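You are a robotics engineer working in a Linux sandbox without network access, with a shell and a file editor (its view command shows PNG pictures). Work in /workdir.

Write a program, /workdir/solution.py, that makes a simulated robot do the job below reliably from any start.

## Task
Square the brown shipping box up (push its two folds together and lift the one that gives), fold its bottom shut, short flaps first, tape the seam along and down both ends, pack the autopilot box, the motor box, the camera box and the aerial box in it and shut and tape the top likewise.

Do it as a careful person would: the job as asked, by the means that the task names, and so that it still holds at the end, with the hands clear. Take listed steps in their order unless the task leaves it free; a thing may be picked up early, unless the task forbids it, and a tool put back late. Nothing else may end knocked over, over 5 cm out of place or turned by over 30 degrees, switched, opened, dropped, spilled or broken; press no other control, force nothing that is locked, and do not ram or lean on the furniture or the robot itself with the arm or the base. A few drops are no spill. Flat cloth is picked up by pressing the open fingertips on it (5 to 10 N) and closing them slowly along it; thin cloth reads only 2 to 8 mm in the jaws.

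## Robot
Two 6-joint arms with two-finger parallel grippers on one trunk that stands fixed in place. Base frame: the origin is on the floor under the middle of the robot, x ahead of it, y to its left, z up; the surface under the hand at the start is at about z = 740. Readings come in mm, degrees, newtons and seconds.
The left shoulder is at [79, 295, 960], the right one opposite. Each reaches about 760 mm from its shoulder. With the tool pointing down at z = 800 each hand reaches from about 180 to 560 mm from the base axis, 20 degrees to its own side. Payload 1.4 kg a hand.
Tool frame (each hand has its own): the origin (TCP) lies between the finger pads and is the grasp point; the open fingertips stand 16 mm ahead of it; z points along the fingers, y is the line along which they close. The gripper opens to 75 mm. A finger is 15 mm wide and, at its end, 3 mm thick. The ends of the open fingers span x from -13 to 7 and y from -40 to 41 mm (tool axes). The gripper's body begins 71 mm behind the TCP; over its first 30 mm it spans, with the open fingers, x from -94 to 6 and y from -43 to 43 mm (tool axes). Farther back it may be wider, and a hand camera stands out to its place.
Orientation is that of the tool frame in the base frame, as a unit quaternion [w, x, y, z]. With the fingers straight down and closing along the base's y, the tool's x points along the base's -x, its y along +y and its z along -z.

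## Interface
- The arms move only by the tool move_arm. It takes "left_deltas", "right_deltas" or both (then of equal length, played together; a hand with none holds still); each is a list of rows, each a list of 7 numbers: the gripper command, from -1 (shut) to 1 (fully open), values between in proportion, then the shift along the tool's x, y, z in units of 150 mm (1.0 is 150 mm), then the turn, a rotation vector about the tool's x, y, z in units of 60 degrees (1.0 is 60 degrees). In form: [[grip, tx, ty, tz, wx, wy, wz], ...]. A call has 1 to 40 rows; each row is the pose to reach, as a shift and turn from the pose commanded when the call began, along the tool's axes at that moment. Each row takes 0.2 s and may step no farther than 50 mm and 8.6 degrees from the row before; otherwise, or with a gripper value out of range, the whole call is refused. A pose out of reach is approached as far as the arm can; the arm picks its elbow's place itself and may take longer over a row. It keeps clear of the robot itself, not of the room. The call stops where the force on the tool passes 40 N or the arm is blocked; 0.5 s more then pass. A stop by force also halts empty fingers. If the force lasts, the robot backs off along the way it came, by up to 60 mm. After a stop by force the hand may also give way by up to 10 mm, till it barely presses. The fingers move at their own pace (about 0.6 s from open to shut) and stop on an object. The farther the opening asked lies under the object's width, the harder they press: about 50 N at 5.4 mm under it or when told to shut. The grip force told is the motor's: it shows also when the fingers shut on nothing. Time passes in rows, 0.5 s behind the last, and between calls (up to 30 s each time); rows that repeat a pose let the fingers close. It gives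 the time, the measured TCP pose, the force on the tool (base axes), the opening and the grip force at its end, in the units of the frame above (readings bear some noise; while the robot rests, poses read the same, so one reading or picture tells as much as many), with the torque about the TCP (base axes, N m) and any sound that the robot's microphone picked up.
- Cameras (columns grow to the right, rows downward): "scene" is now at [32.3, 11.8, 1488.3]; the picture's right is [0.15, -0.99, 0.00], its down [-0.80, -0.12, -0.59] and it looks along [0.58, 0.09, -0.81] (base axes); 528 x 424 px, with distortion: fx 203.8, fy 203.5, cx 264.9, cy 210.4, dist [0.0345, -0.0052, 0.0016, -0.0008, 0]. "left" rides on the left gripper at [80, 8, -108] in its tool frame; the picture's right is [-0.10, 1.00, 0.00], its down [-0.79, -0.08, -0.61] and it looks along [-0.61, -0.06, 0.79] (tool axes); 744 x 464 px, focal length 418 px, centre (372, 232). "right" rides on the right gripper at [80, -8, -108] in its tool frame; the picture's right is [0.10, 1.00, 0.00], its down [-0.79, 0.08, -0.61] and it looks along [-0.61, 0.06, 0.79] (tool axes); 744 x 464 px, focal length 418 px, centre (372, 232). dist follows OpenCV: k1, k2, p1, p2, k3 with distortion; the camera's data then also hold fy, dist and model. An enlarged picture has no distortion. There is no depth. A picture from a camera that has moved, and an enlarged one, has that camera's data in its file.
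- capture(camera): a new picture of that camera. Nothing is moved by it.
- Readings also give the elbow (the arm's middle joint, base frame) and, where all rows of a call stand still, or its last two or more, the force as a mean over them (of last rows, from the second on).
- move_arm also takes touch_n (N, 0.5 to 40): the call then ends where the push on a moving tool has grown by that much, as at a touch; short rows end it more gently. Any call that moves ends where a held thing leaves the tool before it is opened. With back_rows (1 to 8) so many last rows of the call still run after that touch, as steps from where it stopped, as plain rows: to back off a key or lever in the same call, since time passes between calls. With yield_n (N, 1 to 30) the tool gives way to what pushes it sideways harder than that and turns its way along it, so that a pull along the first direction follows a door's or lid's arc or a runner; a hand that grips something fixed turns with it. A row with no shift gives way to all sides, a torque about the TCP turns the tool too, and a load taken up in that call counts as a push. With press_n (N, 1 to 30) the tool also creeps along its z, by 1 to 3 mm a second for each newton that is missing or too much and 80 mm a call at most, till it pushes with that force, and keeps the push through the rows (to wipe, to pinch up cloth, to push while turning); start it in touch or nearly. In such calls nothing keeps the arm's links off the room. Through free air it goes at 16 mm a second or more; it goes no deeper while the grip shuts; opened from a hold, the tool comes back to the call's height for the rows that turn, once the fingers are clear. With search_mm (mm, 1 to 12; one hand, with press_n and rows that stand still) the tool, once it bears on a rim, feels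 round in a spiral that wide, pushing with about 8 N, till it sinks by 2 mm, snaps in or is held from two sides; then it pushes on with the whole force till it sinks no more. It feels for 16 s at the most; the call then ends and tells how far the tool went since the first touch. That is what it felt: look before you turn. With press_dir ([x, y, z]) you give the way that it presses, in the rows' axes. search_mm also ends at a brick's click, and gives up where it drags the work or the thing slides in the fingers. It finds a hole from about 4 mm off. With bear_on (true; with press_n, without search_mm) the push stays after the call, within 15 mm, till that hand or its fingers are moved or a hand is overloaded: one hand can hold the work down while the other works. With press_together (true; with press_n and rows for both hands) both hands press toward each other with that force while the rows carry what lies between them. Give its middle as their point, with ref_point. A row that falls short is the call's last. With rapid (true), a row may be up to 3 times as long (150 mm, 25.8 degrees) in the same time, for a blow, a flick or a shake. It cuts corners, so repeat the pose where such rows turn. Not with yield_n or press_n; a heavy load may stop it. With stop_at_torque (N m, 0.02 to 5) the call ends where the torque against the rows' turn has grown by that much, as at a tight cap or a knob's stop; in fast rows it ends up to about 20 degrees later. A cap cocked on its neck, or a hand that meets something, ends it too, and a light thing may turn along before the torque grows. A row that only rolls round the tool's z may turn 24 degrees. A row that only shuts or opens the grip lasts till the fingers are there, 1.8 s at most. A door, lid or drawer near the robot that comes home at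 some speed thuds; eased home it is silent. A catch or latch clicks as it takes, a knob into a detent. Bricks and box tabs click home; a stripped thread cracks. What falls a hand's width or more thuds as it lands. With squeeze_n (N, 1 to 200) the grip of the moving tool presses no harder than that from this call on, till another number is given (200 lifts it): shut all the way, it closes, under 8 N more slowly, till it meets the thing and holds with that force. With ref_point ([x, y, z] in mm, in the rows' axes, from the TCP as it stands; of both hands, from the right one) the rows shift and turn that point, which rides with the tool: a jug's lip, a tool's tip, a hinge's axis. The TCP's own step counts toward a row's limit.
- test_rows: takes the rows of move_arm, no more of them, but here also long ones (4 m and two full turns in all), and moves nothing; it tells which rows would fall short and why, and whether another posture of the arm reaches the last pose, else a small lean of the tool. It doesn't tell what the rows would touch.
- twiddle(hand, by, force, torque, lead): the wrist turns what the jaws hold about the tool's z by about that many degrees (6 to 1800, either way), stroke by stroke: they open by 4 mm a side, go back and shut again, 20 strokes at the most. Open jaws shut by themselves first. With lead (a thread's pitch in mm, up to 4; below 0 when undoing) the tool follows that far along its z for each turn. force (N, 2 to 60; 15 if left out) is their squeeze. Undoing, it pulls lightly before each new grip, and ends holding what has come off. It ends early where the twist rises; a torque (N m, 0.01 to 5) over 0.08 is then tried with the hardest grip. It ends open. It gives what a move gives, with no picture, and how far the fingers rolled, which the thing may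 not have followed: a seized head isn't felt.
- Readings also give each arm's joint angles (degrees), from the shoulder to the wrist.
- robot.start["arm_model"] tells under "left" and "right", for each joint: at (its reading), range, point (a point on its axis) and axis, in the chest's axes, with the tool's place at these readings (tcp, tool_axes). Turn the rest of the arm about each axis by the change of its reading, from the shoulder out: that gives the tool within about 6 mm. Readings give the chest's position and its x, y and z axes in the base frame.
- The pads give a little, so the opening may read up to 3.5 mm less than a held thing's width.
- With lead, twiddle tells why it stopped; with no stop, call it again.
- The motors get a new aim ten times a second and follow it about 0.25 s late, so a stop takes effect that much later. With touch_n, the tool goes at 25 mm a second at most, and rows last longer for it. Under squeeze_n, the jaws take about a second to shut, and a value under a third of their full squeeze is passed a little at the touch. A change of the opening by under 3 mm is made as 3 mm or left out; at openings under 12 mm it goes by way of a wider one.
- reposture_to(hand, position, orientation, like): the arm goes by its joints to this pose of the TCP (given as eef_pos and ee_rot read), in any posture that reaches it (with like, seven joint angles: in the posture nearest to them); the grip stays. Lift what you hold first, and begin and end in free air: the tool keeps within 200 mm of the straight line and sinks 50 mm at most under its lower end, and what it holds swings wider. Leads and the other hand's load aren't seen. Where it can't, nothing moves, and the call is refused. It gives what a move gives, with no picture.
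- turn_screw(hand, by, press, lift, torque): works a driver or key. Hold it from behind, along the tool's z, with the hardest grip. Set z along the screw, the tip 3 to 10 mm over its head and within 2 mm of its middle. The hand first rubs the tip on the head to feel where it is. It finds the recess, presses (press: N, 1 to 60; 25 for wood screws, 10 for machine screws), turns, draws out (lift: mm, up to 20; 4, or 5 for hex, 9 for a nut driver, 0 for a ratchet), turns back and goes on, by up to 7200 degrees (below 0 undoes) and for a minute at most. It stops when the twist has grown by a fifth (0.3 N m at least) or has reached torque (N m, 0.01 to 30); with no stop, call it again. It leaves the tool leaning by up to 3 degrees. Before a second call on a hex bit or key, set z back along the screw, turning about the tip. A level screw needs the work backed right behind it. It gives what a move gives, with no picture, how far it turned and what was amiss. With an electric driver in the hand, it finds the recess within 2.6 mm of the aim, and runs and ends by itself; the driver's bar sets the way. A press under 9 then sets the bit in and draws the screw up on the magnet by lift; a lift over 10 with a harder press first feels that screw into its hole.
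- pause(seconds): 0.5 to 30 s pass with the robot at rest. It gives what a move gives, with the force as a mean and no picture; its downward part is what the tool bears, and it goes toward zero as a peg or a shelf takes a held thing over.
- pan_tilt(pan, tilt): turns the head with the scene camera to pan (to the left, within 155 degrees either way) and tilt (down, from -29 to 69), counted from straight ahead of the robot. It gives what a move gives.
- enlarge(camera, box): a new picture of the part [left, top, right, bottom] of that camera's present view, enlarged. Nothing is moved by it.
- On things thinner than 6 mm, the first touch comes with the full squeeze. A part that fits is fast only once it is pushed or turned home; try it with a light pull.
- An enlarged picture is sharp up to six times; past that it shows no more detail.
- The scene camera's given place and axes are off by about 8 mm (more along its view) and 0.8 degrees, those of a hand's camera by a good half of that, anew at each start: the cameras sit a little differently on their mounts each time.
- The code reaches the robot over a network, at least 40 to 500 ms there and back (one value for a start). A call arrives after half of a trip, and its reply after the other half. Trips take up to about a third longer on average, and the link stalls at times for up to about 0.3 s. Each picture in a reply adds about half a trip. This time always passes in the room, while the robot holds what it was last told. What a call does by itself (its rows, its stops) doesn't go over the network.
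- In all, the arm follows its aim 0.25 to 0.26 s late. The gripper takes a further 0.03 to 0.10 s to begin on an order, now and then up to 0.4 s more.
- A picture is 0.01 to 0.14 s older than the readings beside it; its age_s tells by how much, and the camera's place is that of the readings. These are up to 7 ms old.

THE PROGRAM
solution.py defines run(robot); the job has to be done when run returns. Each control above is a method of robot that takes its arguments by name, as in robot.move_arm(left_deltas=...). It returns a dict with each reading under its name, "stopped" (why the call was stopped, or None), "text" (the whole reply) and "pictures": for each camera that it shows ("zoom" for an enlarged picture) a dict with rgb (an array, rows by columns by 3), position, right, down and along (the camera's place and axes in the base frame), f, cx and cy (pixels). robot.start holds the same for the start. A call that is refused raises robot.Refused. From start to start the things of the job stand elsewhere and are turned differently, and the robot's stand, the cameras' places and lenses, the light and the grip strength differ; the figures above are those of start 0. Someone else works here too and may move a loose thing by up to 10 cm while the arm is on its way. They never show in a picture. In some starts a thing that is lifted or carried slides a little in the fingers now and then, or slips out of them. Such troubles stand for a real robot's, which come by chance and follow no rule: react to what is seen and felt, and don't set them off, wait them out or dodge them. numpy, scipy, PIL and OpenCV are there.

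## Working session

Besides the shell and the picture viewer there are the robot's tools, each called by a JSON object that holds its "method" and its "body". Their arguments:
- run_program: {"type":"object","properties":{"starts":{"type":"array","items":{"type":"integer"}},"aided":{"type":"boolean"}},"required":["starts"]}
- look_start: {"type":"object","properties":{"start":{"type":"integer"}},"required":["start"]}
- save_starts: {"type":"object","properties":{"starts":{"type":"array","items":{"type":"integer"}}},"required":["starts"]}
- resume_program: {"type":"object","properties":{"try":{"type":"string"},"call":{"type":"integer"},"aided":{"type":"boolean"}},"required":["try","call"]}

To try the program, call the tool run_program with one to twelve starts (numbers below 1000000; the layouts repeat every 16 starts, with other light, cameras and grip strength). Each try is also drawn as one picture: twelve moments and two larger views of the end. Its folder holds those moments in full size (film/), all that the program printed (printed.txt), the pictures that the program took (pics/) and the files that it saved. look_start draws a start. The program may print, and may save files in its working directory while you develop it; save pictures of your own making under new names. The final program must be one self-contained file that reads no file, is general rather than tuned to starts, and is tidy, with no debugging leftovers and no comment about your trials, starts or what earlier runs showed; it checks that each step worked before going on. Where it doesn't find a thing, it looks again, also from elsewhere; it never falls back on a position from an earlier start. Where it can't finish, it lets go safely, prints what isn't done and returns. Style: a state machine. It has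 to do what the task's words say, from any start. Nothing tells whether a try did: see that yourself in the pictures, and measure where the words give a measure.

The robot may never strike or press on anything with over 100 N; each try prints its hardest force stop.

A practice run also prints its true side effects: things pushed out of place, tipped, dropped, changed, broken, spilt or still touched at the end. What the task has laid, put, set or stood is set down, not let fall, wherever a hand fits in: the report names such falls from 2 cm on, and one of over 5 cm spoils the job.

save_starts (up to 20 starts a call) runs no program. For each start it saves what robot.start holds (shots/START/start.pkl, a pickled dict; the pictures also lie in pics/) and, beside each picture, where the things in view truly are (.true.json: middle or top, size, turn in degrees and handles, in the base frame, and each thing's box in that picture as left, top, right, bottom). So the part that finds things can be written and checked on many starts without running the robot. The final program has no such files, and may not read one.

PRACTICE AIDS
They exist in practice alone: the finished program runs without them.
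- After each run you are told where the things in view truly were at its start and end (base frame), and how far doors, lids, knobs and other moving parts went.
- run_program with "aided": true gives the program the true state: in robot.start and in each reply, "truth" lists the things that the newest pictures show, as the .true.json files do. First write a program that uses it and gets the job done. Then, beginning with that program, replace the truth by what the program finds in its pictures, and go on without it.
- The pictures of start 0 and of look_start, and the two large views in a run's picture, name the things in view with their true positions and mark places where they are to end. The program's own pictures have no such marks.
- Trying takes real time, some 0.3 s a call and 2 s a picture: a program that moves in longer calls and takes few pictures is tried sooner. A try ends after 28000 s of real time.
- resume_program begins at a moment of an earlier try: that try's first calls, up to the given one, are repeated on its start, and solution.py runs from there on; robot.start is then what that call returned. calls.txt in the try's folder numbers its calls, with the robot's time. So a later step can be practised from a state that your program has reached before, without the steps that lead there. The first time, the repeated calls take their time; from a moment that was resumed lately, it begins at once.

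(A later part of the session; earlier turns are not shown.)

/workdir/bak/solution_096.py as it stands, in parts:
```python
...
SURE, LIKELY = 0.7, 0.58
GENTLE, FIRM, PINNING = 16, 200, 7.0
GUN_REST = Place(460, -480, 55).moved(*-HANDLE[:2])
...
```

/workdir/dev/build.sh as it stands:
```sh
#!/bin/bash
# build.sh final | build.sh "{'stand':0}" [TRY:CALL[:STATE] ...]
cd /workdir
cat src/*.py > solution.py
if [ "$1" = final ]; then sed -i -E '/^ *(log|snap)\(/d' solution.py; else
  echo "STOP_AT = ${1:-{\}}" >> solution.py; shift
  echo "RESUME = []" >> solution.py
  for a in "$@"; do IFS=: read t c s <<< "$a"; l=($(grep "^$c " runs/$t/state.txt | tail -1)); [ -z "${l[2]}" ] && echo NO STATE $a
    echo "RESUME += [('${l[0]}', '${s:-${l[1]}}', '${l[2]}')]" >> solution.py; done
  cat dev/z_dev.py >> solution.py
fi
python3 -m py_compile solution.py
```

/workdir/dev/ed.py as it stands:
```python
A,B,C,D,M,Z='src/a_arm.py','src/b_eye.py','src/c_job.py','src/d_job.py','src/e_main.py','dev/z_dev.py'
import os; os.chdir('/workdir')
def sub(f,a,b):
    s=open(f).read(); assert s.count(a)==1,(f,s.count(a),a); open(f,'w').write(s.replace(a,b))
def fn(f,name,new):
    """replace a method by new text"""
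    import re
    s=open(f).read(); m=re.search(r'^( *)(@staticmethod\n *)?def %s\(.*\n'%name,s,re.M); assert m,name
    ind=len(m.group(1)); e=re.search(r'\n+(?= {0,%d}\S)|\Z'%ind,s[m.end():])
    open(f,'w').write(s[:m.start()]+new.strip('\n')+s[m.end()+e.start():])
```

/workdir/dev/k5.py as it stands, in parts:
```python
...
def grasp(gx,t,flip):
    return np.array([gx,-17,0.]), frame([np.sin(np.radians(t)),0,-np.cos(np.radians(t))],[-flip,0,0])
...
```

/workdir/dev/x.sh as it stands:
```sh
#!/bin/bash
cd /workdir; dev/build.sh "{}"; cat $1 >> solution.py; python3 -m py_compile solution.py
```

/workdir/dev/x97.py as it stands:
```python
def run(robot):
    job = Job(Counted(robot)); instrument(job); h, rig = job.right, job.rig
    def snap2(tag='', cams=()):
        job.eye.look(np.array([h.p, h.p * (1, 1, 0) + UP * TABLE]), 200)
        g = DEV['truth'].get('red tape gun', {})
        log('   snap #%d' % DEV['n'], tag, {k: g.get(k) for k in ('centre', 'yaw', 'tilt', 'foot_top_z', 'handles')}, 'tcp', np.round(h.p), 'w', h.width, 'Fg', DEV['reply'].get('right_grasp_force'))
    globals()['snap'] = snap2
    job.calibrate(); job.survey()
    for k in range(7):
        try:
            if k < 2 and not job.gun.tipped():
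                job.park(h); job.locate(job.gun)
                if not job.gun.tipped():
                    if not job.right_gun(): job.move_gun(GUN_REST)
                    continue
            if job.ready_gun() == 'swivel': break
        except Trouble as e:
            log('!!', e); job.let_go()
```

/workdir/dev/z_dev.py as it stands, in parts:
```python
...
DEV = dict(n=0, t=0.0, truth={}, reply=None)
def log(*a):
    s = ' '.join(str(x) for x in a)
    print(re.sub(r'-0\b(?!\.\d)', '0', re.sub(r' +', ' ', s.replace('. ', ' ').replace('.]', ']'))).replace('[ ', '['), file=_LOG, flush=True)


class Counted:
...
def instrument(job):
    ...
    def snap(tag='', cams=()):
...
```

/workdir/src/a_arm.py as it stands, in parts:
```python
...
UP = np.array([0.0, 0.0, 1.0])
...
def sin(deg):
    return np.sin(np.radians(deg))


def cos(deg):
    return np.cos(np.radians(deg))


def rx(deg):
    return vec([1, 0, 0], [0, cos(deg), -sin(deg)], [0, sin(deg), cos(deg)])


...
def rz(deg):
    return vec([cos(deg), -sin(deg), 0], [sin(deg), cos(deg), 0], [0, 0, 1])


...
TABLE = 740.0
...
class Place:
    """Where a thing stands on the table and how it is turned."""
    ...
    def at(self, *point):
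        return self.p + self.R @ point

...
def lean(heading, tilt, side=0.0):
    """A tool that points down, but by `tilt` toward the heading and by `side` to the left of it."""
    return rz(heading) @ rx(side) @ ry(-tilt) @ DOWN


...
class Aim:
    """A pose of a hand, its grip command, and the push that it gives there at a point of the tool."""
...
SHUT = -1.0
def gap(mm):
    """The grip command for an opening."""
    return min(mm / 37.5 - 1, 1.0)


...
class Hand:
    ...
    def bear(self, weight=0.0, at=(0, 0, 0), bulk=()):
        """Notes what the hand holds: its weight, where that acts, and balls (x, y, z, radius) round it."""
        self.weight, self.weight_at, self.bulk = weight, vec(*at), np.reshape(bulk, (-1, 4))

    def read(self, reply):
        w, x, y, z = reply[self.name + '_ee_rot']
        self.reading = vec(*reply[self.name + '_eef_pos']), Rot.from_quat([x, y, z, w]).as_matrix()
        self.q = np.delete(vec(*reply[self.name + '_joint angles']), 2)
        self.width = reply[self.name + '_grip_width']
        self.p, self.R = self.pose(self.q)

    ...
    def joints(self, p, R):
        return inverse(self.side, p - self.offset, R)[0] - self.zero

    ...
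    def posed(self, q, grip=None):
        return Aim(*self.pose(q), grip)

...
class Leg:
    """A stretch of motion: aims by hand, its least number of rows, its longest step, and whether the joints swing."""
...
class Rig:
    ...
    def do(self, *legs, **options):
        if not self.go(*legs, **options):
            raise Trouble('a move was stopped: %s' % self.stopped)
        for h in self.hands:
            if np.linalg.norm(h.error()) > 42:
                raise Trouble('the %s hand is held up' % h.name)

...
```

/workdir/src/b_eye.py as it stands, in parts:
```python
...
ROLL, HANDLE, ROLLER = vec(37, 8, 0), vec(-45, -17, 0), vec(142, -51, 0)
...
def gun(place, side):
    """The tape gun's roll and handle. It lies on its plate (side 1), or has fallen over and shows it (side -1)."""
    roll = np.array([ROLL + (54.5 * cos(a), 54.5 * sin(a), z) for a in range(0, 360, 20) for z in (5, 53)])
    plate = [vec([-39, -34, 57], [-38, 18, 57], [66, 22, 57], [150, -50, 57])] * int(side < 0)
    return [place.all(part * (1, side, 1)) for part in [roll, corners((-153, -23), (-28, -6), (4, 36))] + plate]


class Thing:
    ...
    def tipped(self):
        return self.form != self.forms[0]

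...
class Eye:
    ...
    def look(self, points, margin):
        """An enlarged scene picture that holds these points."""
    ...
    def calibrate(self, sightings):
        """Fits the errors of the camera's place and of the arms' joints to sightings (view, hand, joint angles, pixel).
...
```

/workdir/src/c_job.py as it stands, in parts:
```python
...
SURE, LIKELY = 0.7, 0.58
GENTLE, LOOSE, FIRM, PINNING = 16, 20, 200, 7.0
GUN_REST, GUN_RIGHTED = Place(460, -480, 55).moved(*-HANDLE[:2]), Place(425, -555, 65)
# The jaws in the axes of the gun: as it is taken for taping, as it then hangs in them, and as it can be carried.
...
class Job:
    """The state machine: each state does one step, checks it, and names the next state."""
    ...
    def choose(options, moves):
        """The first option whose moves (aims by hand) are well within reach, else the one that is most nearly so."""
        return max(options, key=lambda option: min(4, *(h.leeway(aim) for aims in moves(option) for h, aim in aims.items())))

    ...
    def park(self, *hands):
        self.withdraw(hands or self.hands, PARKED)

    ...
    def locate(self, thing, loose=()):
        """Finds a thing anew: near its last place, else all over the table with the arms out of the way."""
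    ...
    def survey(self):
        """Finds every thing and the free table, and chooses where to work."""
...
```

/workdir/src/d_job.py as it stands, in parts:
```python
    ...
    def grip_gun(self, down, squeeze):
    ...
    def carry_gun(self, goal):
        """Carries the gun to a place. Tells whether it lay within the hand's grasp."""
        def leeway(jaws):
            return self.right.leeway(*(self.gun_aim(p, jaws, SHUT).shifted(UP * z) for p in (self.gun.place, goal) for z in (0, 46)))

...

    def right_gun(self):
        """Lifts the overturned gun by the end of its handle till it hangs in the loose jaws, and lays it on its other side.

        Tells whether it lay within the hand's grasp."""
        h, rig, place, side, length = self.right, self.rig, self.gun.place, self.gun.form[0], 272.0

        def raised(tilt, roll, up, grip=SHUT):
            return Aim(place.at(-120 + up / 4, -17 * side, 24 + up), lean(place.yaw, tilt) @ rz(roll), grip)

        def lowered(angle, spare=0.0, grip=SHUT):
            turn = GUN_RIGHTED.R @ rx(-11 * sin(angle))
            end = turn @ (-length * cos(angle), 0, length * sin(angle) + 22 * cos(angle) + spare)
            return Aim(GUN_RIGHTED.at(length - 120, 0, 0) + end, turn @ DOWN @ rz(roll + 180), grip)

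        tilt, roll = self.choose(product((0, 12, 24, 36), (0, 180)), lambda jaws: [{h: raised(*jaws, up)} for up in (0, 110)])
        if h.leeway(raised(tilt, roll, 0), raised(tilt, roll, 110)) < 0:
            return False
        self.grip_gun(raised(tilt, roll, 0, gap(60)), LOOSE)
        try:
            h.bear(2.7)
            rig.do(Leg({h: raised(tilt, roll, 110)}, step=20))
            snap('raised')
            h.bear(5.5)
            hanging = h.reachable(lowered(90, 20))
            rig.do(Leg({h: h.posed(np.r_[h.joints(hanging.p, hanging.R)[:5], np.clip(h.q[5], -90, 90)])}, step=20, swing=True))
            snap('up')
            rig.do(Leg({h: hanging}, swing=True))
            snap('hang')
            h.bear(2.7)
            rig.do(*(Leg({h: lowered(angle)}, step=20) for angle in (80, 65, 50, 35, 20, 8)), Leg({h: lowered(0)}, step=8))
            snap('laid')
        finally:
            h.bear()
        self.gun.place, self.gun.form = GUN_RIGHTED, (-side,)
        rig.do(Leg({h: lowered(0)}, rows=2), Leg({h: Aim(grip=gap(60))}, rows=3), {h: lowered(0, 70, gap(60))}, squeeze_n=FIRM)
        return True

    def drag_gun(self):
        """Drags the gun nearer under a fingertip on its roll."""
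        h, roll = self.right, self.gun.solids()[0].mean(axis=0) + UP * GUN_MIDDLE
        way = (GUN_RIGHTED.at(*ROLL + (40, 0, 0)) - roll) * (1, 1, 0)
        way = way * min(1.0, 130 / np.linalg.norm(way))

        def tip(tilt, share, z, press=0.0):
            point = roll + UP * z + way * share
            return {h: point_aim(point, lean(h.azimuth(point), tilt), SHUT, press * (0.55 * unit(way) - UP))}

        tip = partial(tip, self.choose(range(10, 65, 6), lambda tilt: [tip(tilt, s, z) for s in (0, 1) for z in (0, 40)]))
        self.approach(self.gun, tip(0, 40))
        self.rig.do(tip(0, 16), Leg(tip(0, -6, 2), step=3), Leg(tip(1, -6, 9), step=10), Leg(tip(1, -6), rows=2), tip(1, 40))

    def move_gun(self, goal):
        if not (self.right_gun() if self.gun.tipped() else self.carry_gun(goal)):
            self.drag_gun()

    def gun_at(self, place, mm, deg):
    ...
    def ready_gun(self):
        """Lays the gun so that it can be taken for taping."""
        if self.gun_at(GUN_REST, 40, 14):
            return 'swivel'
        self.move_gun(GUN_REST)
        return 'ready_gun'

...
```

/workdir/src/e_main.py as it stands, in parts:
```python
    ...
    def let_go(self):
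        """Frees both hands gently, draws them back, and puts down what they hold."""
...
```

```bash
cd /workdir; python3 - <<'E'
exec(open('/workdir/dev/ed.py').read())
sub(C,"Place(425, -555, 65)","Place(440, -530, 68)")
sub(C,"GENTLE, LOOSE, FIRM, PINNING = 16, 20, 200, 7.0","GENTLE, FIRM, PINNING = 16, 200, 7.0")
s=open(D).read()
a=s.index('    def right_gun'); b=s.index('    def drag_gun')
s=s[:a]+'''    def right_gun(self):
        """Lifts the overturned gun by its handle's end till it hangs in the loose jaws, swings it past plumb, and lays it down.

        Tells whether it lay within the hand's grasp."""
        h, rig, place, side, length = self.right, self.rig, self.gun.place, self.gun.form[0], 272.0

        def raised(tilt, roll, up, grip=SHUT):
            return Aim(place.at(-120 + up / 4, -17 * side, 24 + up), lean(place.yaw, tilt) @ rz(roll), grip)

        def lowered(angle, tilt, up=0.0, grip=SHUT):
            turn = GUN_RIGHTED.R @ rx(-14 * sin(angle))
            end = turn @ (-length * cos(angle), 0, length * sin(angle) + 22 * cos(angle) + up)
            return Aim(GUN_RIGHTED.at(length - 120, 0, 0) + end, turn @ lean(0, tilt) @ rz(roll + 180), grip)

        tilt, roll = self.choose(product((0, 12, 24, 36), (0, 180)), lambda jaws: [{h: raised(*jaws, up)} for up in (0, 110)])
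        if h.leeway(raised(tilt, roll, 0), raised(tilt, roll, 110)) < 0:
            return False
        self.grip_gun(raised(tilt, roll, 0, gap(60)), GENTLE)
        hanging = lowered(76, -12, 38)
        try:
            h.bear(2.7)
            rig.do(Leg({h: raised(tilt, roll, 110)}, step=20))
            h.bear(5.5)
            rig.do(Leg({h: h.posed(np.r_[h.joints(hanging.p, hanging.R)[:5], np.clip(h.q[5], -90, 90)])}, step=20, swing=True),
                   Leg({h: hanging}, swing=True))
            snap('hang')
            rig.do(Leg({h: lowered(76, 22, 38)}, rows=8))
            snap('swung')
            h.bear(2.7)
            rig.do(*(Leg({h: lowered(angle, 22 * sin(angle))}, step=20) for angle in (72, 60, 45)))
            snap('half')
            rig.do(*(Leg({h: lowered(angle, 22 * sin(angle))}, step=20) for angle in (30, 18, 8)), Leg({h: lowered(0, 0)}, step=8))
            snap('laid')
        finally:
            h.bear()
        self.gun.place, self.gun.form = GUN_RIGHTED, (-side,)
        rig.do(Leg({h: lowered(0, 0)}, rows=2), Leg({h: Aim(grip=gap(60))}, rows=3), {h: lowered(0, 0, 70, gap(60))}, squeeze_n=FIRM)
        return True

'''+s[b:]
open(D,'w').write(s)
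E
dev/x.sh dev/x97.py
```

```text
(no output)
```

{"method": "run_program", "body": {"starts": [0,3], "aided": true}}

```text
start 0: the program ran to its end; ended at 127 s after 85 calls; force stops 0; side effects: none; picture: runs/098_start0/film.png
truly, at the start (base frame, mm): brown shipping box middle [480.0, -45.0, 742.0], turned -90.0 degrees; autopilot box middle [521.0, 154.0, 755.0], turned -159.0 degrees; brown shipping box inside top [435.0, -45.0, 818.0], turned -90.0 degrees; motor box middle [712.0, 251.0, 760.0], turned 121.0 degrees; camera box middle [673.0, 111.0, 757.0], turned 44.0 degrees; aerial box middle [602.0, 276.0, 755.0], turned -121.0 degrees; brown shipping box front bottom flap middle [391.0, -45.0, 742.0], turned to 0.0 degrees (shut 90.0, open 0.0); brown shipping box left bottom flap middle [395.0, -10.0, 748.0], turned to 0.0 degrees (shut 90.0, open 0.0); brown shipping box back bottom flap middle [391.0, -195.0, 751.0], turned to 0.0 degrees (shut 90.0, open 0.0); brown shipping box left wall middle [480.0, -10.0, 748.0], turned to 2.0 degrees (shut 90.0, open 0.0); brown shipping box back wall middle [480.0, -195.0, 751.0], turned to 178.0 degrees (shut 90.0, open 0.0); brown shipping box front top flap middle [569.0, -45.0, 742.0], turned to 0.0 degrees (shut 90.0, open 0.0); brown shipping box left top flap middle [565.0, -10.0, 748.0], turned to 0.0 degrees (shut 90.0, open 0.0); brown shipping box back top flap middle [569.0, -195.0, 751.0], turned to 0.0 degrees (shut 90.0, open 0.0)
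truly, at the end (base frame, mm): brown shipping box middle [480.0, -45.0, 742.0], turned -90.0 degrees; autopilot box middle [521.0, 154.0, 755.0], turned -159.0 degrees; brown shipping box inside top [435.0, -45.0, 818.0], turned -90.0 degrees; motor box middle [712.0, 251.0, 760.0], turned 121.0 degrees; camera box middle [673.0, 111.0, 757.0], turned 44.0 degrees; aerial box middle [602.0, 276.0, 755.0], turned -121.0 degrees
truly, parts that move: brown shipping box front bottom flap turns from 90 (shut) to 0 (open) degrees: 0 at the start, 0 to 0 on the way, 0 at the end; brown shipping box left bottom flap turns from 90 (shut) to 0 (open) degrees: 0 at the start, 0 to 0 on the way, 0 at the end; brown shipping box back bottom flap turns from 90 (shut) to 0 (open) degrees: 0 at the start, 0 to 0 on the way, 0 at the end; brown shipping box left wall turns from 90 (shut) to 0 (open) degrees: 2 at the start, 2 to 2 on the way, 2 at the end; brown shipping box back wall turns from 90 (shut) to 0 (open) degrees: 178 at the start, 178 to 178 on the way, 178 at the end; brown shipping box front top flap turns from 90 (shut) to 0 (open) degrees: 0 at the start, 0 to 0 on the way, 0 at the end; brown shipping box left top flap turns from 90 (shut) to 0 (open) degrees: 0 at the start, 0 to 0 on the way, 0 at the end; brown shipping box back top flap turns from 90 (shut) to 0 (open) degrees: 0 at the start, 0 to 0 on the way, 0 at the end

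start 3: the program ran to its end; ended at 185 s after 99 calls; force stops 0; side effects: none; picture: runs/098_start3/film.png
truly, at the start (base frame, mm): brown shipping box middle [433.0, -64.0, 742.0], turned -90.0 degrees; autopilot box middle [334.0, 151.0, 755.0], turned 113.0 degrees; brown shipping box inside top [389.0, -64.0, 818.0], turned -90.0 degrees; motor box middle [576.0, 230.0, 760.0], turned 79.0 degrees; camera box middle [478.0, 144.0, 757.0], turned 5.0 degrees; aerial box middle [615.0, 132.0, 755.0], turned -86.0 degrees; brown shipping box front bottom flap middle [344.0, -64.0, 742.0], turned to 0.0 degrees (shut 90.0, open 0.0); brown shipping box left bottom flap middle [348.0, -29.0, 748.0], turned to 0.0 degrees (shut 90.0, open 0.0); brown shipping box back bottom flap middle [344.0, -214.0, 751.0], turned to 0.0 degrees (shut 90.0, open 0.0); brown shipping box left wall middle [433.0, -29.0, 748.0], turned to 2.0 degrees (shut 90.0, open 0.0); brown shipping box back wall middle [433.0, -214.0, 751.0], turned to 178.0 degrees (shut 90.0, open 0.0); brown shipping box left top flap middle [518.0, -29.0, 748.0], turned to 0.0 degrees (shut 90.0, open 0.0); brown shipping box front top flap middle [522.0, -64.0, 742.0], turned to 0.0 degrees (shut 90.0, open 0.0); brown shipping box back top flap middle [522.0, -214.0, 751.0], turned to 0.0 degrees (shut 90.0, open 0.0)
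truly, at the end (base frame, mm): brown shipping box middle [433.0, -64.0, 742.0], turned -90.0 degrees; autopilot box middle [334.0, 151.0, 755.0], turned 113.0 degrees; brown shipping box inside top [389.0, -64.0, 818.0], turned -90.0 degrees; motor box middle [576.0, 230.0, 760.0], turned 79.0 degrees; camera box middle [478.0, 144.0, 757.0], turned 5.0 degrees; aerial box middle [615.0, 132.0, 755.0], turned -86.0 degrees
truly, parts that move: brown shipping box front bottom flap turns from 90 (shut) to 0 (open) degrees: 0 at the start, 0 to 0 on the way, 0 at the end; brown shipping box left bottom flap turns from 90 (shut) to 0 (open) degrees: 0 at the start, 0 to 0 on the way, 0 at the end; brown shipping box back bottom flap turns from 90 (shut) to 0 (open) degrees: 0 at the start, 0 to 0 on the way, 0 at the end; brown shipping box left wall turns from 90 (shut) to 0 (open) degrees: 2 at the start, 2 to 2 on the way, 2 at the end; brown shipping box back wall turns from 90 (shut) to 0 (open) degrees: 178 at the start, 178 to 178 on the way, 178 at the end; brown shipping box left top flap turns from 90 (shut) to 0 (open) degrees: 0 at the start, 0 to 0 on the way, 0 at the end; brown shipping box front top flap turns from 90 (shut) to 0 (open) degrees: 0 at the start, 0 to 0 on the way, 0 at the end; brown shipping box back top flap turns from 90 (shut) to 0 (open) degrees: 0 at the start, 0 to 0 on the way, 0 at the end
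```

```bash
cd /workdir; for s in 0 3; do echo == $s; grep -v "tip #\|calibrate\|cal \|withdraw\|grip_gun" runs/098_start$s/log.txt | tail -n +8 | sed "s/'//g; s/\.0\b//g; s/Fg None//" | cut -c1-170 | head -42; done
```

```text
== 0
 see #40 tape ok [0.85] (531 -470 6) 
 see #42 tape NO [0.83] (531 -470 6) err(2 3 1) 
 .right_gun:1730 #45 t44 R[439 -500 857] e[-2 -3 -1] r1 F[-2 0 -3] w22 
 .right_gun:1732 #46 t50 R[403 -424 1024] e[-5 3 0] r1 F[0 0 -4] w22 
 snap #47 hang {centre: [426, -463, 932], yaw: -43, tilt: 85, foot_top_z: [767, 1098], handles: [[394, -442, 1019]]} tcp [401 -420 1039] w 21.9 
 .right_gun:1735 #48 t52 R[407 -418 1024] e[-4 1 -1] r1 F[-1 0 -4] w21 
 snap #49 swung {centre: [447, -418, 929], yaw: 36, tilt: 109, foot_top_z: [765, 1093], handles: [[400, -434, 1011]]} tcp [401 -422 1038] w 21.4 
 .right_gun:1738 #50 t55 R[397 -545 936] e[1 6 6] r2 F[-3 5 -3] w22 
 snap #51 half {centre: [448, -497, 865], yaw: 58, tilt: 137, foot_top_z: [732, 998], handles: [[395, -550, 922]]} tcp [393 -548 951] w 21.9 
 .right_gun:1740 #52 t58 R[394 -639 766] e[-1 2 20] r1 F[-4 2 7] w22 
 snap #53 laid {centre: [446, -548, 767], yaw: 68, tilt: 176, foot_top_z: [727, 807], handles: [[395, -628, 761]]} tcp [394 -639 782] w 21.9 
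 .right_gun:1745 #54 t61 R[396 -641 812] e[1 0 -4] r0 F[-2 0 -1] w60 
== ready_gun #54 t61
 see #56 tape ok [0.83] (446 -542 68) [-1] err(0 6 0) 
 see #58 tape NO [0.83] (446 -542 68) [-1] err(0 6 0) 
 .right_gun:1730 #62 t81 R[389 -622 854] e[-6 -1 -4] r2 F[3 -2 -4] w22 
 .right_gun:1732 #63 t89 R[406 -424 1024] e[-1 3 0] r1 F[0 -2 -4] w22 
 snap #64 hang {centre: [397, -454, 925], yaw: -59, tilt: 100, foot_top_z: [758, 1091], handles: [[399, -436, 1018]]} tcp [404 -420 1039] w 21.9 
 .right_gun:1735 #65 t91 R[409 -419 1025] e[-2 0 1] r0 F[-1 2 -4] w22 
 snap #66 swung {centre: [423, -397, 926], yaw: 37, tilt: 69, foot_top_z: [762, 1090], handles: [[406, -428, 1015]]} tcp [404 -423 1039] w 21.9 
 .right_gun:1738 #67 t94 R[405 -548 949] e[10 3 20] r5 F[-4 4 0] w22 
 snap #68 half {centre: [429, -511, 860], yaw: 43, tilt: 59, foot_top_z: [703, 1017], handles: [[404, -554, 940]]} tcp [400 -551 964] w 22.3 
 .right_gun:1740 #69 t97 R[404 -647 771] e[9 -6 25] r3 F[-2 2 6] w22 
 snap #70 laid {centre: [426, -543, 770], yaw: 67, tilt: 4, foot_top_z: [737, 804], handles: [[406, -636, 771]]} tcp [403 -647 787] w 21.9 
 .right_gun:1745 #71 t100 R[395 -639 815] e[0 2 -1] r0 F[2 -4 0] w60 
== ready_gun #71 t100
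 see #73 tape ok [0.83] (431 -540 68) err(3 4 1) 
 see #75 tape NO [0.79, 0.79] (431 -540 68) err(3 4 1) 
 .take_gun:1684 #78 t116 R[433 -581 796] e[0 1 2] r0 F[0 0 -6] w22 
 .leave_gun:1689 #79 t117 R[466 -474 796] e[2 1 2] r1 F[5 -4 -5] w22 
 .leave_gun:1691 #81 t119 R[466 -473 759] e[2 2 4] r1 F[-1 0 -3] w22 
 .leave_gun:1694 #82 t122 R[445 -499 814] e[-2 -1 -4] r0 F[2 -2 -1] w60 
== ready_gun #83 t125
 see #85 tape ok [0.86] (467 -434 59) 
== 3
 see #40 tape ok [0.86] (528 -443 6) 
 see #42 tape NO [0.84] (528 -443 6) err(3 0 2) 
 .right_gun:1730 #46 t57 R[435 -472 855] e[-3 -3 -3] r1 F[0 0 -3] w22 
 .right_gun:1732 #47 t66 R[402 -424 1023] e[-5 3 0] r1 F[0 0 -4] w22 
 snap #48 hang {centre: [434, -456, 933], yaw: -21, tilt: 91, foot_top_z: [769, 1097], handles: [[398, -441, 1020]]} tcp [400 -420 1039] w 22 
 .right_gun:1735 #49 t69 R[408 -418 1025] e[-3 1 1] r1 F[0 0 -5] w22 
 snap #50 swung {centre: [447, -430, 930], yaw: 27, tilt: 105, foot_top_z: [764, 1095], handles: [[403, -438, 1014]]} tcp [403 -422 1039] w 22 
 .right_gun:1738 #51 t72 R[396 -545 935] e[0 6 5] r2 F[-3 5 -3] w22 
 snap #52 half {centre: [451, -501, 864], yaw: 56, tilt: 138, foot_top_z: [732, 996], handles: [[396, -553, 922]]} tcp [392 -549 950] w 22 
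 .right_gun:1740 #53 t76 R[393 -640 768] e[-2 1 22] r1 F[0 -3 4] w22 
 snap #54 laid {centre: [448, -554, 767], yaw: 67, tilt: 176, foot_top_z: [727, 807], handles: [[396, -633, 761]]} tcp [393 -641 784] w 21.8 
 .right_gun:1745 #55 t79 R[394 -640 813] e[-1 2 -3] r0 F[-3 2 0] w60 
== ready_gun #55 t79
 see #57 tape ok [0.84] (449 -552 66) [-1] 
 see #59 tape NO [0.83] (449 -552 66) [-1] err(1 2 -1) 
 .right_gun:1730 #62 t101 R[400 -633 868] e[0 0 0] r0 F[-2 1 -1] w0 STOP stopped in row 6 (right hand): the held thing left the tool; the commanded pose is now the measur
!! Trouble a move was stopped: stopped in row 6 (right hand): the held thing left the tool; the commanded pose is now the measured one [(ready_gun, 1774), (move_gun, 1763
!! a move was stopped: stopped in row 6 (right hand): the held thing left the tool; the commanded pose is now the measured one
== let_go #62 t101
 .relax:2005 #63 t102 L[166 499 975] e[0 0 0] r0 F[0 0 0] w0 R[399 -633 868] e[-1 0 0] r0 F[-1 1 -1] w0 
 .draw_back:2013 #64 t104 R[398 -632 912] e[-1 0 -6] r1 F[0 0 -2] w0 
== ready_gun #64 t104
 see #66 tape ok [0.84] (416 -528 58) [-1] err(1 2 -1) 
 see #68 tape NO [0.83] (416 -528 58) [-1] err(1 2 -1) 
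 .right_gun:1730 #73 t128 R[348 -600 858] e[-5 -2 0] r1 F[0 0 -4] w22 
 .right_gun:1732 #75 t140 R[407 -425 1029] e[-1 2 6] r1 F[2 0 -3] w22 
 snap #76 hang {centre: [412, -447, 925], yaw: -41, tilt: 94, foot_top_z: [759, 1092], handles: [[407, -437, 1020]]} tcp [405 -421 1044] w 21.8 
 .right_gun:1735 #77 t143 R[410 -420 1026] e[-1 -1 1] r1 F[1 -1 -2] w22 
 snap #78 swung {centre: [427, -404, 921], yaw: 31, tilt: 72, foot_top_z: [756, 1086], handles: [[410, -430, 1011]]} tcp [404 -424 1040] w 22 
 .right_gun:1738 #79 t146 R[404 -551 952] e[8 0 23] r5 F[-5 4 1] w23 
 snap #80 half {centre: [436, -516, 858], yaw: 39, tilt: 59, foot_top_z: [701, 1015], handles: [[407, -558, 938]]} tcp [398 -554 967] w 22.6 
 .right_gun:1740 #81 t150 R[404 -646 772] e[9 -5 26] r3 F[-5 4 6] w22 
 snap #82 laid {centre: [434, -540, 770], yaw: 65, tilt: 4, foot_top_z: [737, 803], handles: [[411, -632, 771]]} tcp [403 -646 788] w 22 
 .right_gun:1745 #83 t153 R[396 -641 815] e[1 1 -1] r1 F[2 -2 -1] w60 
== ready_gun #83 t153
 see #85 tape ok [0.85] (438 -541 66) err(3 0 1) 
 see #87 tape NO [0.81] (438 -541 66) err(3 0 1) 
 .take_gun:1684 #92 t171 R[440 -582 794] e[1 1 -1] r0 F[-1 0 -4] w22 
 .leave_gun:1689 #93 t173 R[467 -472 794] e[3 3 0] r1 F[5 -4 -5] w22 
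 .leave_gun:1691 #95 t176 R[466 -473 760] e[2 1 6] r1 F[0 1 -3] w22 
 .leave_gun:1694 #96 t178 R[444 -502 820] e[-3 -3 2] r1 F[2 0 -1] w60 
== ready_gun #97 t182
```

```bash
cd /workdir; python3 - <<'E'
exec(open('/workdir/dev/ed.py').read())
sub(D,'''    def drag_gun(self):
        """Drags the gun nearer under a fingertip on its roll."""''','''    def drag_gun(self, goal):
        """Drags the gun toward a place under a fingertip on its roll."""''')
sub(D,"way = (GUN_RIGHTED.at(*ROLL + (40, 0, 0)) - roll) * (1, 1, 0)","way = (goal.at(*ROLL) - roll) * (1, 1, 0)")
sub(D,'''        if not (self.right_gun() if self.gun.tipped() else self.carry_gun(goal)):
            self.drag_gun()
''','''        if self.gun.tipped():
            if not self.right_gun():
                self.drag_gun(GUN_RIGHTED)
        elif not self.carry_gun(goal):
            self.drag_gun(goal)
''')
sub(D,"length * sin(angle) + 22 * cos(angle) + up","length * sin(angle) + 28 * cos(angle) + up")
E
cat > dev/x99.py <<'E'
def run(robot):
    job = Job(Counted(robot)); instrument(job); h, rig = job.right, job.rig
    def snap2(tag='', cams=()):
        if tag != 'laid': return
        job.eye.look(np.array([h.p, h.p * (1, 1, 0) + UP * TABLE]), 200)
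        g = DEV['truth'].get('red tape gun', {})
        log('   snap #%d' % DEV['n'], tag, {k: g.get(k) for k in ('centre', 'yaw', 'tilt')}, 'tcp', np.round(h.p), 'w', h.width)
    globals()['snap'] = snap2
    job.calibrate(); job.survey()
    goals = {480: [Place(680, -590, 66)] * 2, 433: [Place(560, -680, 0), Place(660, -560, 0)], 406: [Place(640, -420, 0), Place(660, -440, 0)], 523: [Place(470, -700, 0), Place(560, -700, 0)]}
    goals = goals[min(goals, key=lambda x: abs(x - job.box.place.x))]
    for k in range(14):
        try:
            if goals:
                job.park(h); job.locate(job.gun)
                if not job.gun.tipped():
                    if not job.right_gun(): job.move_gun(GUN_REST)
                else:
                    job.drag_gun(goals.pop(0))
            elif job.ready_gun() == 'swivel': break
        except Trouble as e:
            log('!!', e); job.let_go()
E
dev/x.sh dev/x99.py
```

```text
(no output)
```

{"method": "run_program", "body": {"starts": [0,3,4,15], "aided": true}}

```text
start 0: the program ran to its end; ended at 159 s after 96 calls; force stops 0; side effects: none; picture: runs/099_start0/film.png
truly, at the start (base frame, mm): brown shipping box middle [480.0, -45.0, 742.0], turned -90.0 degrees; autopilot box middle [521.0, 154.0, 755.0], turned -159.0 degrees; brown shipping box inside top [435.0, -45.0, 818.0], turned -90.0 degrees; motor box middle [712.0, 251.0, 760.0], turned 121.0 degrees; camera box middle [673.0, 111.0, 757.0], turned 44.0 degrees; aerial box middle [602.0, 276.0, 755.0], turned -121.0 degrees; brown shipping box front bottom flap middle [391.0, -45.0, 742.0], turned to 0.0 degrees (shut 90.0, open 0.0); brown shipping box left bottom flap middle [395.0, -10.0, 748.0], turned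 to 0.0 degrees (shut 90.0, open 0.0); brown shipping box back bottom flap middle [391.0, -195.0, 751.0], turned to 0.0 degrees (shut 90.0, open 0.0); brown shipping box left wall middle [480.0, -10.0, 748.0], turned to 2.0 degrees (shut 90.0, open 0.0); brown shipping box back wall middle [480.0, -195.0, 751.0], turned to 178.0 degrees (shut 90.0, open 0.0); brown shipping box front top flap middle [569.0, -45.0, 742.0], turned to 0.0 degrees (shut 90.0, open 0.0); brown shipping box left top flap middle [565.0, -10.0, 748.0], turned to 0.0 degrees (shut 90.0, open 0.0); brown shipping box back top flap middle [569.0, -195.0, 751.0], turned to 0.0 degrees (shut 90.0, open 0.0)
truly, at the end (base frame, mm): brown shipping box middle [480.0, -45.0, 742.0], turned -90.0 degrees; autopilot box middle [521.0, 154.0, 755.0], turned -159.0 degrees; brown shipping box inside top [435.0, -45.0, 818.0], turned -90.0 degrees; motor box middle [712.0, 251.0, 760.0], turned 121.0 degrees; camera box middle [673.0, 111.0, 757.0], turned 44.0 degrees; aerial box middle [602.0, 276.0, 755.0], turned -121.0 degrees
truly, parts that move: brown shipping box front bottom flap turns from 90 (shut) to 0 (open) degrees: 0 at the start, 0 to 0 on the way, 0 at the end; brown shipping box left bottom flap turns from 90 (shut) to 0 (open) degrees: 0 at the start, 0 to 0 on the way, 0 at the end; brown shipping box back bottom flap turns from 90 (shut) to 0 (open) degrees: 0 at the start, 0 to 0 on the way, 0 at the end; brown shipping box left wall turns from 90 (shut) to 0 (open) degrees: 2 at the start, 2 to 2 on the way, 2 at the end; brown shipping box back wall turns from 90 (shut) to 0 (open) degrees: 178 at the start, 178 to 178 on the way, 178 at the end; brown shipping box front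 top flap turns from 90 (shut) to 0 (open) degrees: 0 at the start, 0 to 0 on the way, 0 at the end; brown shipping box left top flap turns from 90 (shut) to 0 (open) degrees: 0 at the start, 0 to 0 on the way, 0 at the end; brown shipping box back top flap turns from 90 (shut) to 0 (open) degrees: 0 at the start, 0 to 0 on the way, 0 at the end

start 3: the program ran to its end; ended at 186 s after 100 calls; force stops 0; side effects: none; picture: runs/099_start3/film.png
truly, at the start (base frame, mm): brown shipping box middle [433.0, -64.0, 742.0], turned -90.0 degrees; autopilot box middle [334.0, 151.0, 755.0], turned 113.0 degrees; brown shipping box inside top [389.0, -64.0, 818.0], turned -90.0 degrees; motor box middle [576.0, 230.0, 760.0], turned 79.0 degrees; camera box middle [478.0, 144.0, 757.0], turned 5.0 degrees; aerial box middle [615.0, 132.0, 755.0], turned -86.0 degrees; brown shipping box front bottom flap middle [344.0, -64.0, 742.0], turned to 0.0 degrees (shut 90.0, open 0.0); brown shipping box left bottom flap middle [348.0, -29.0, 748.0], turned to 0.0 degrees (shut 90.0, open 0.0); brown shipping box back bottom flap middle [344.0, -214.0, 751.0], turned to 0.0 degrees (shut 90.0, open 0.0); brown shipping box left wall middle [433.0, -29.0, 748.0], turned to 2.0 degrees (shut 90.0, open 0.0); brown shipping box back wall middle [433.0, -214.0, 751.0], turned to 178.0 degrees (shut 90.0, open 0.0); brown shipping box left top flap middle [518.0, -29.0, 748.0], turned to 0.0 degrees (shut 90.0, open 0.0); brown shipping box front top flap middle [522.0, -64.0, 742.0], turned to 0.0 degrees (shut 90.0, open 0.0); brown shipping box back top flap middle [522.0, -214.0, 751.0], turned to 0.0 degrees (shut 90.0, open 0.0)
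truly, at the end (base frame, mm): brown shipping box middle [433.0, -64.0, 742.0], turned -90.0 degrees; autopilot box middle [334.0, 151.0, 755.0], turned 113.0 degrees; brown shipping box inside top [389.0, -64.0, 818.0], turned -90.0 degrees; motor box middle [576.0, 230.0, 760.0], turned 79.0 degrees; camera box middle [478.0, 144.0, 757.0], turned 5.0 degrees; aerial box middle [615.0, 132.0, 755.0], turned -86.0 degrees
truly, parts that move: brown shipping box front bottom flap turns from 90 (shut) to 0 (open) degrees: 0 at the start, 0 to 0 on the way, 0 at the end; brown shipping box left bottom flap turns from 90 (shut) to 0 (open) degrees: 0 at the start, 0 to 0 on the way, 0 at the end; brown shipping box back bottom flap turns from 90 (shut) to 0 (open) degrees: 0 at the start, 0 to 0 on the way, 0 at the end; brown shipping box left wall turns from 90 (shut) to 0 (open) degrees: 2 at the start, 2 to 2 on the way, 2 at the end; brown shipping box back wall turns from 90 (shut) to 0 (open) degrees: 178 at the start, 178 to 178 on the way, 178 at the end; brown shipping box left top flap turns from 90 (shut) to 0 (open) degrees: 0 at the start, 0 to 0 on the way, 0 at the end; brown shipping box front top flap turns from 90 (shut) to 0 (open) degrees: 0 at the start, 0 to 0 on the way, 0 at the end; brown shipping box back top flap turns from 90 (shut) to 0 (open) degrees: 0 at the start, 0 to 0 on the way, 0 at the end

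start 4: the program ran to its end; ended at 289 s after 145 calls; force stops 0; side effects: none; picture: runs/099_start4/film.png
truly, at the start (base frame, mm): brown shipping box middle [406.0, -73.0, 742.0], turned -60.0 degrees; autopilot box middle [319.0, 166.0, 755.0], turned 80.0 degrees; brown shipping box inside top [367.0, -96.0, 818.0], turned -60.0 degrees; motor box middle [428.0, 309.0, 760.0], turned 86.0 degrees; camera box middle [341.0, 288.0, 757.0], turned -178.0 degrees; aerial box middle [480.0, 168.0, 755.0], turned -115.0 degrees; brown shipping box left bottom flap middle [315.0, -86.0, 748.0], turned to 0.0 degrees (shut 90.0, open 0.0); brown shipping box front bottom flap middle [329.0, -118.0, 742.0], turned to 0.0 degrees (shut 90.0, open 0.0); brown shipping box left wall middle [388.0, -43.0, 748.0], turned to 2.0 degrees (shut 90.0, open 0.0); brown shipping box left top flap middle [461.0, 0.0, 748.0], turned to 0.0 degrees (shut 90.0, open 0.0); brown shipping box back bottom flap middle [405.0, -247.0, 751.0], turned to 0.0 degrees (shut 90.0, open 0.0); brown shipping box front top flap middle [482.0, -28.0, 742.0], turned to 0.0 degrees (shut 90.0, open 0.0); brown shipping box back wall middle [482.0, -202.0, 751.0], turned to 178.0 degrees (shut 90.0, open 0.0); brown shipping box back top flap middle [558.0, -157.0, 751.0], turned to 0.0 degrees (shut 90.0, open 0.0)
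truly, at the end (base frame, mm): brown shipping box middle [406.0, -73.0, 742.0], turned -60.0 degrees; autopilot box middle [319.0, 166.0, 755.0], turned 80.0 degrees; brown shipping box inside top [367.0, -96.0, 818.0], turned -60.0 degrees; motor box middle [428.0, 309.0, 760.0], turned 86.0 degrees; camera box middle [341.0, 288.0, 757.0], turned -178.0 degrees; aerial box middle [480.0, 168.0, 755.0], turned -115.0 degrees; red tape gun middle [478.0, -517.0, 769.0], turned 141.0 degrees; brown shipping box right bottom flap middle [426.0, -275.0, 744.0], turned to -0.0 degrees (shut 90.0, open 0.0); brown shipping box back bottom flap middle [405.0, -247.0, 751.0], turned to 0.0 degrees (shut 90.0, open 0.0); brown shipping box back wall middle [482.0, -202.0, 751.0], turned to 178.0 degrees (shut 90.0, open 0.0); brown shipping box back top flap middle [558.0, -157.0, 751.0], turned to 0.0 degrees (shut 90.0, open 0.0); brown shipping box front bottom flap middle [329.0, -118.0, 742.0], turned to 0.0 degrees (shut 90.0, open 0.0); brown shipping box left bottom flap middle [315.0, -86.0, 748.0], turned to 0.0 degrees (shut 90.0, open 0.0)
truly, parts that move: brown shipping box left bottom flap turns from 90 (shut) to 0 (open) degrees: 0 at the start, 0 to 0 on the way, 0 at the end; brown shipping box front bottom flap turns from 90 (shut) to 0 (open) degrees: 0 at the start, 0 to 0 on the way, 0 at the end; brown shipping box left wall turns from 90 (shut) to 0 (open) degrees: 2 at the start, 2 to 2 on the way, 2 at the end; brown shipping box left top flap turns from 90 (shut) to 0 (open) degrees: 0 at the start, 0 to 0 on the way, 0 at the end; brown shipping box back bottom flap turns from 90 (shut) to 0 (open) degrees: 0 at the start, 0 to 0 on the way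, 0 at the end; brown shipping box front top flap turns from 90 (shut) to 0 (open) degrees: 0 at the start, 0 to 0 on the way, 0 at the end; brown shipping box back wall turns from 90 (shut) to 0 (open) degrees: 178 at the start, 178 to 178 on the way, 178 at the end; brown shipping box back top flap turns from 90 (shut) to 0 (open) degrees: 0 at the start, 0 to 0 on the way, 0 at the end

start 15: the program ran to its end; ended at 222 s after 116 calls; force stops 0; side effects: none; picture: runs/099_start15/film.png
truly, at the start (base frame, mm): brown shipping box middle [523.0, -105.0, 742.0], turned -96.0 degrees; autopilot box middle [482.0, 142.0, 755.0], turned -44.0 degrees; brown shipping box inside top [479.0, -101.0, 818.0], turned -96.0 degrees; motor box middle [442.0, 344.0, 760.0], turned -57.0 degrees; camera box middle [638.0, 44.0, 757.0], turned 52.0 degrees; aerial box middle [656.0, 183.0, 755.0], turned 163.0 degrees; brown shipping box front bottom flap middle [435.0, -97.0, 742.0], turned to 0.0 degrees (shut 90.0, open 0.0); brown shipping box left bottom flap middle [442.0, -62.0, 748.0], turned to 0.0 degrees (shut 90.0, open 0.0); brown shipping box back bottom flap middle [420.0, -246.0, 751.0], turned to 0.0 degrees (shut 90.0, open 0.0); brown shipping box left wall middle [527.0, -71.0, 748.0], turned to 2.0 degrees (shut 90.0, open 0.0); brown shipping box back wall middle [509.0, -255.0, 751.0], turned to 178.0 degrees (shut 90.0, open 0.0); brown shipping box left top flap middle [611.0, -79.0, 748.0], turned to 0.0 degrees (shut 90.0, open 0.0); brown shipping box front top flap middle [612.0, -114.0, 742.0], turned to 0.0 degrees (shut 90.0, open 0.0); brown shipping box back top flap middle [597.0, -263.0, 751.0], turned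 to 0.0 degrees (shut 90.0, open 0.0)
truly, at the end (base frame, mm): brown shipping box middle [524.0, -104.0, 746.0], turned -96.0 degrees; autopilot box middle [482.0, 142.0, 755.0], turned -44.0 degrees; brown shipping box inside top [480.0, -102.0, 822.0], turned -96.0 degrees; motor box middle [442.0, 344.0, 760.0], turned -57.0 degrees; camera box middle [638.0, 44.0, 757.0], turned 52.0 degrees; aerial box middle [656.0, 183.0, 755.0], turned 163.0 degrees
truly, parts that move: brown shipping box front bottom flap turns from 90 (shut) to 0 (open) degrees: 0 at the start, 0 to 0 on the way, 0 at the end; brown shipping box left bottom flap turns from 90 (shut) to 0 (open) degrees: 0 at the start, 0 to 0 on the way, 0 at the end; brown shipping box back bottom flap turns from 90 (shut) to 0 (open) degrees: 0 at the start, 0 to 0 on the way, 0 at the end; brown shipping box left wall turns from 90 (shut) to 0 (open) degrees: 2 at the start, 2 to 2 on the way, 2 at the end; brown shipping box back wall turns from 90 (shut) to 0 (open) degrees: 178 at the start, 178 to 178 on the way, 178 at the end; brown shipping box left top flap turns from 90 (shut) to 0 (open) degrees: 0 at the start, 0 to 0 on the way, 0 at the end; brown shipping box front top flap turns from 90 (shut) to 0 (open) degrees: 0 at the start, 0 to 0 on the way, 0 at the end; brown shipping box back top flap turns from 90 (shut) to 0 (open) degrees: 0 at the start, 0 to 0.4 on the way, 0.4 at the end
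```

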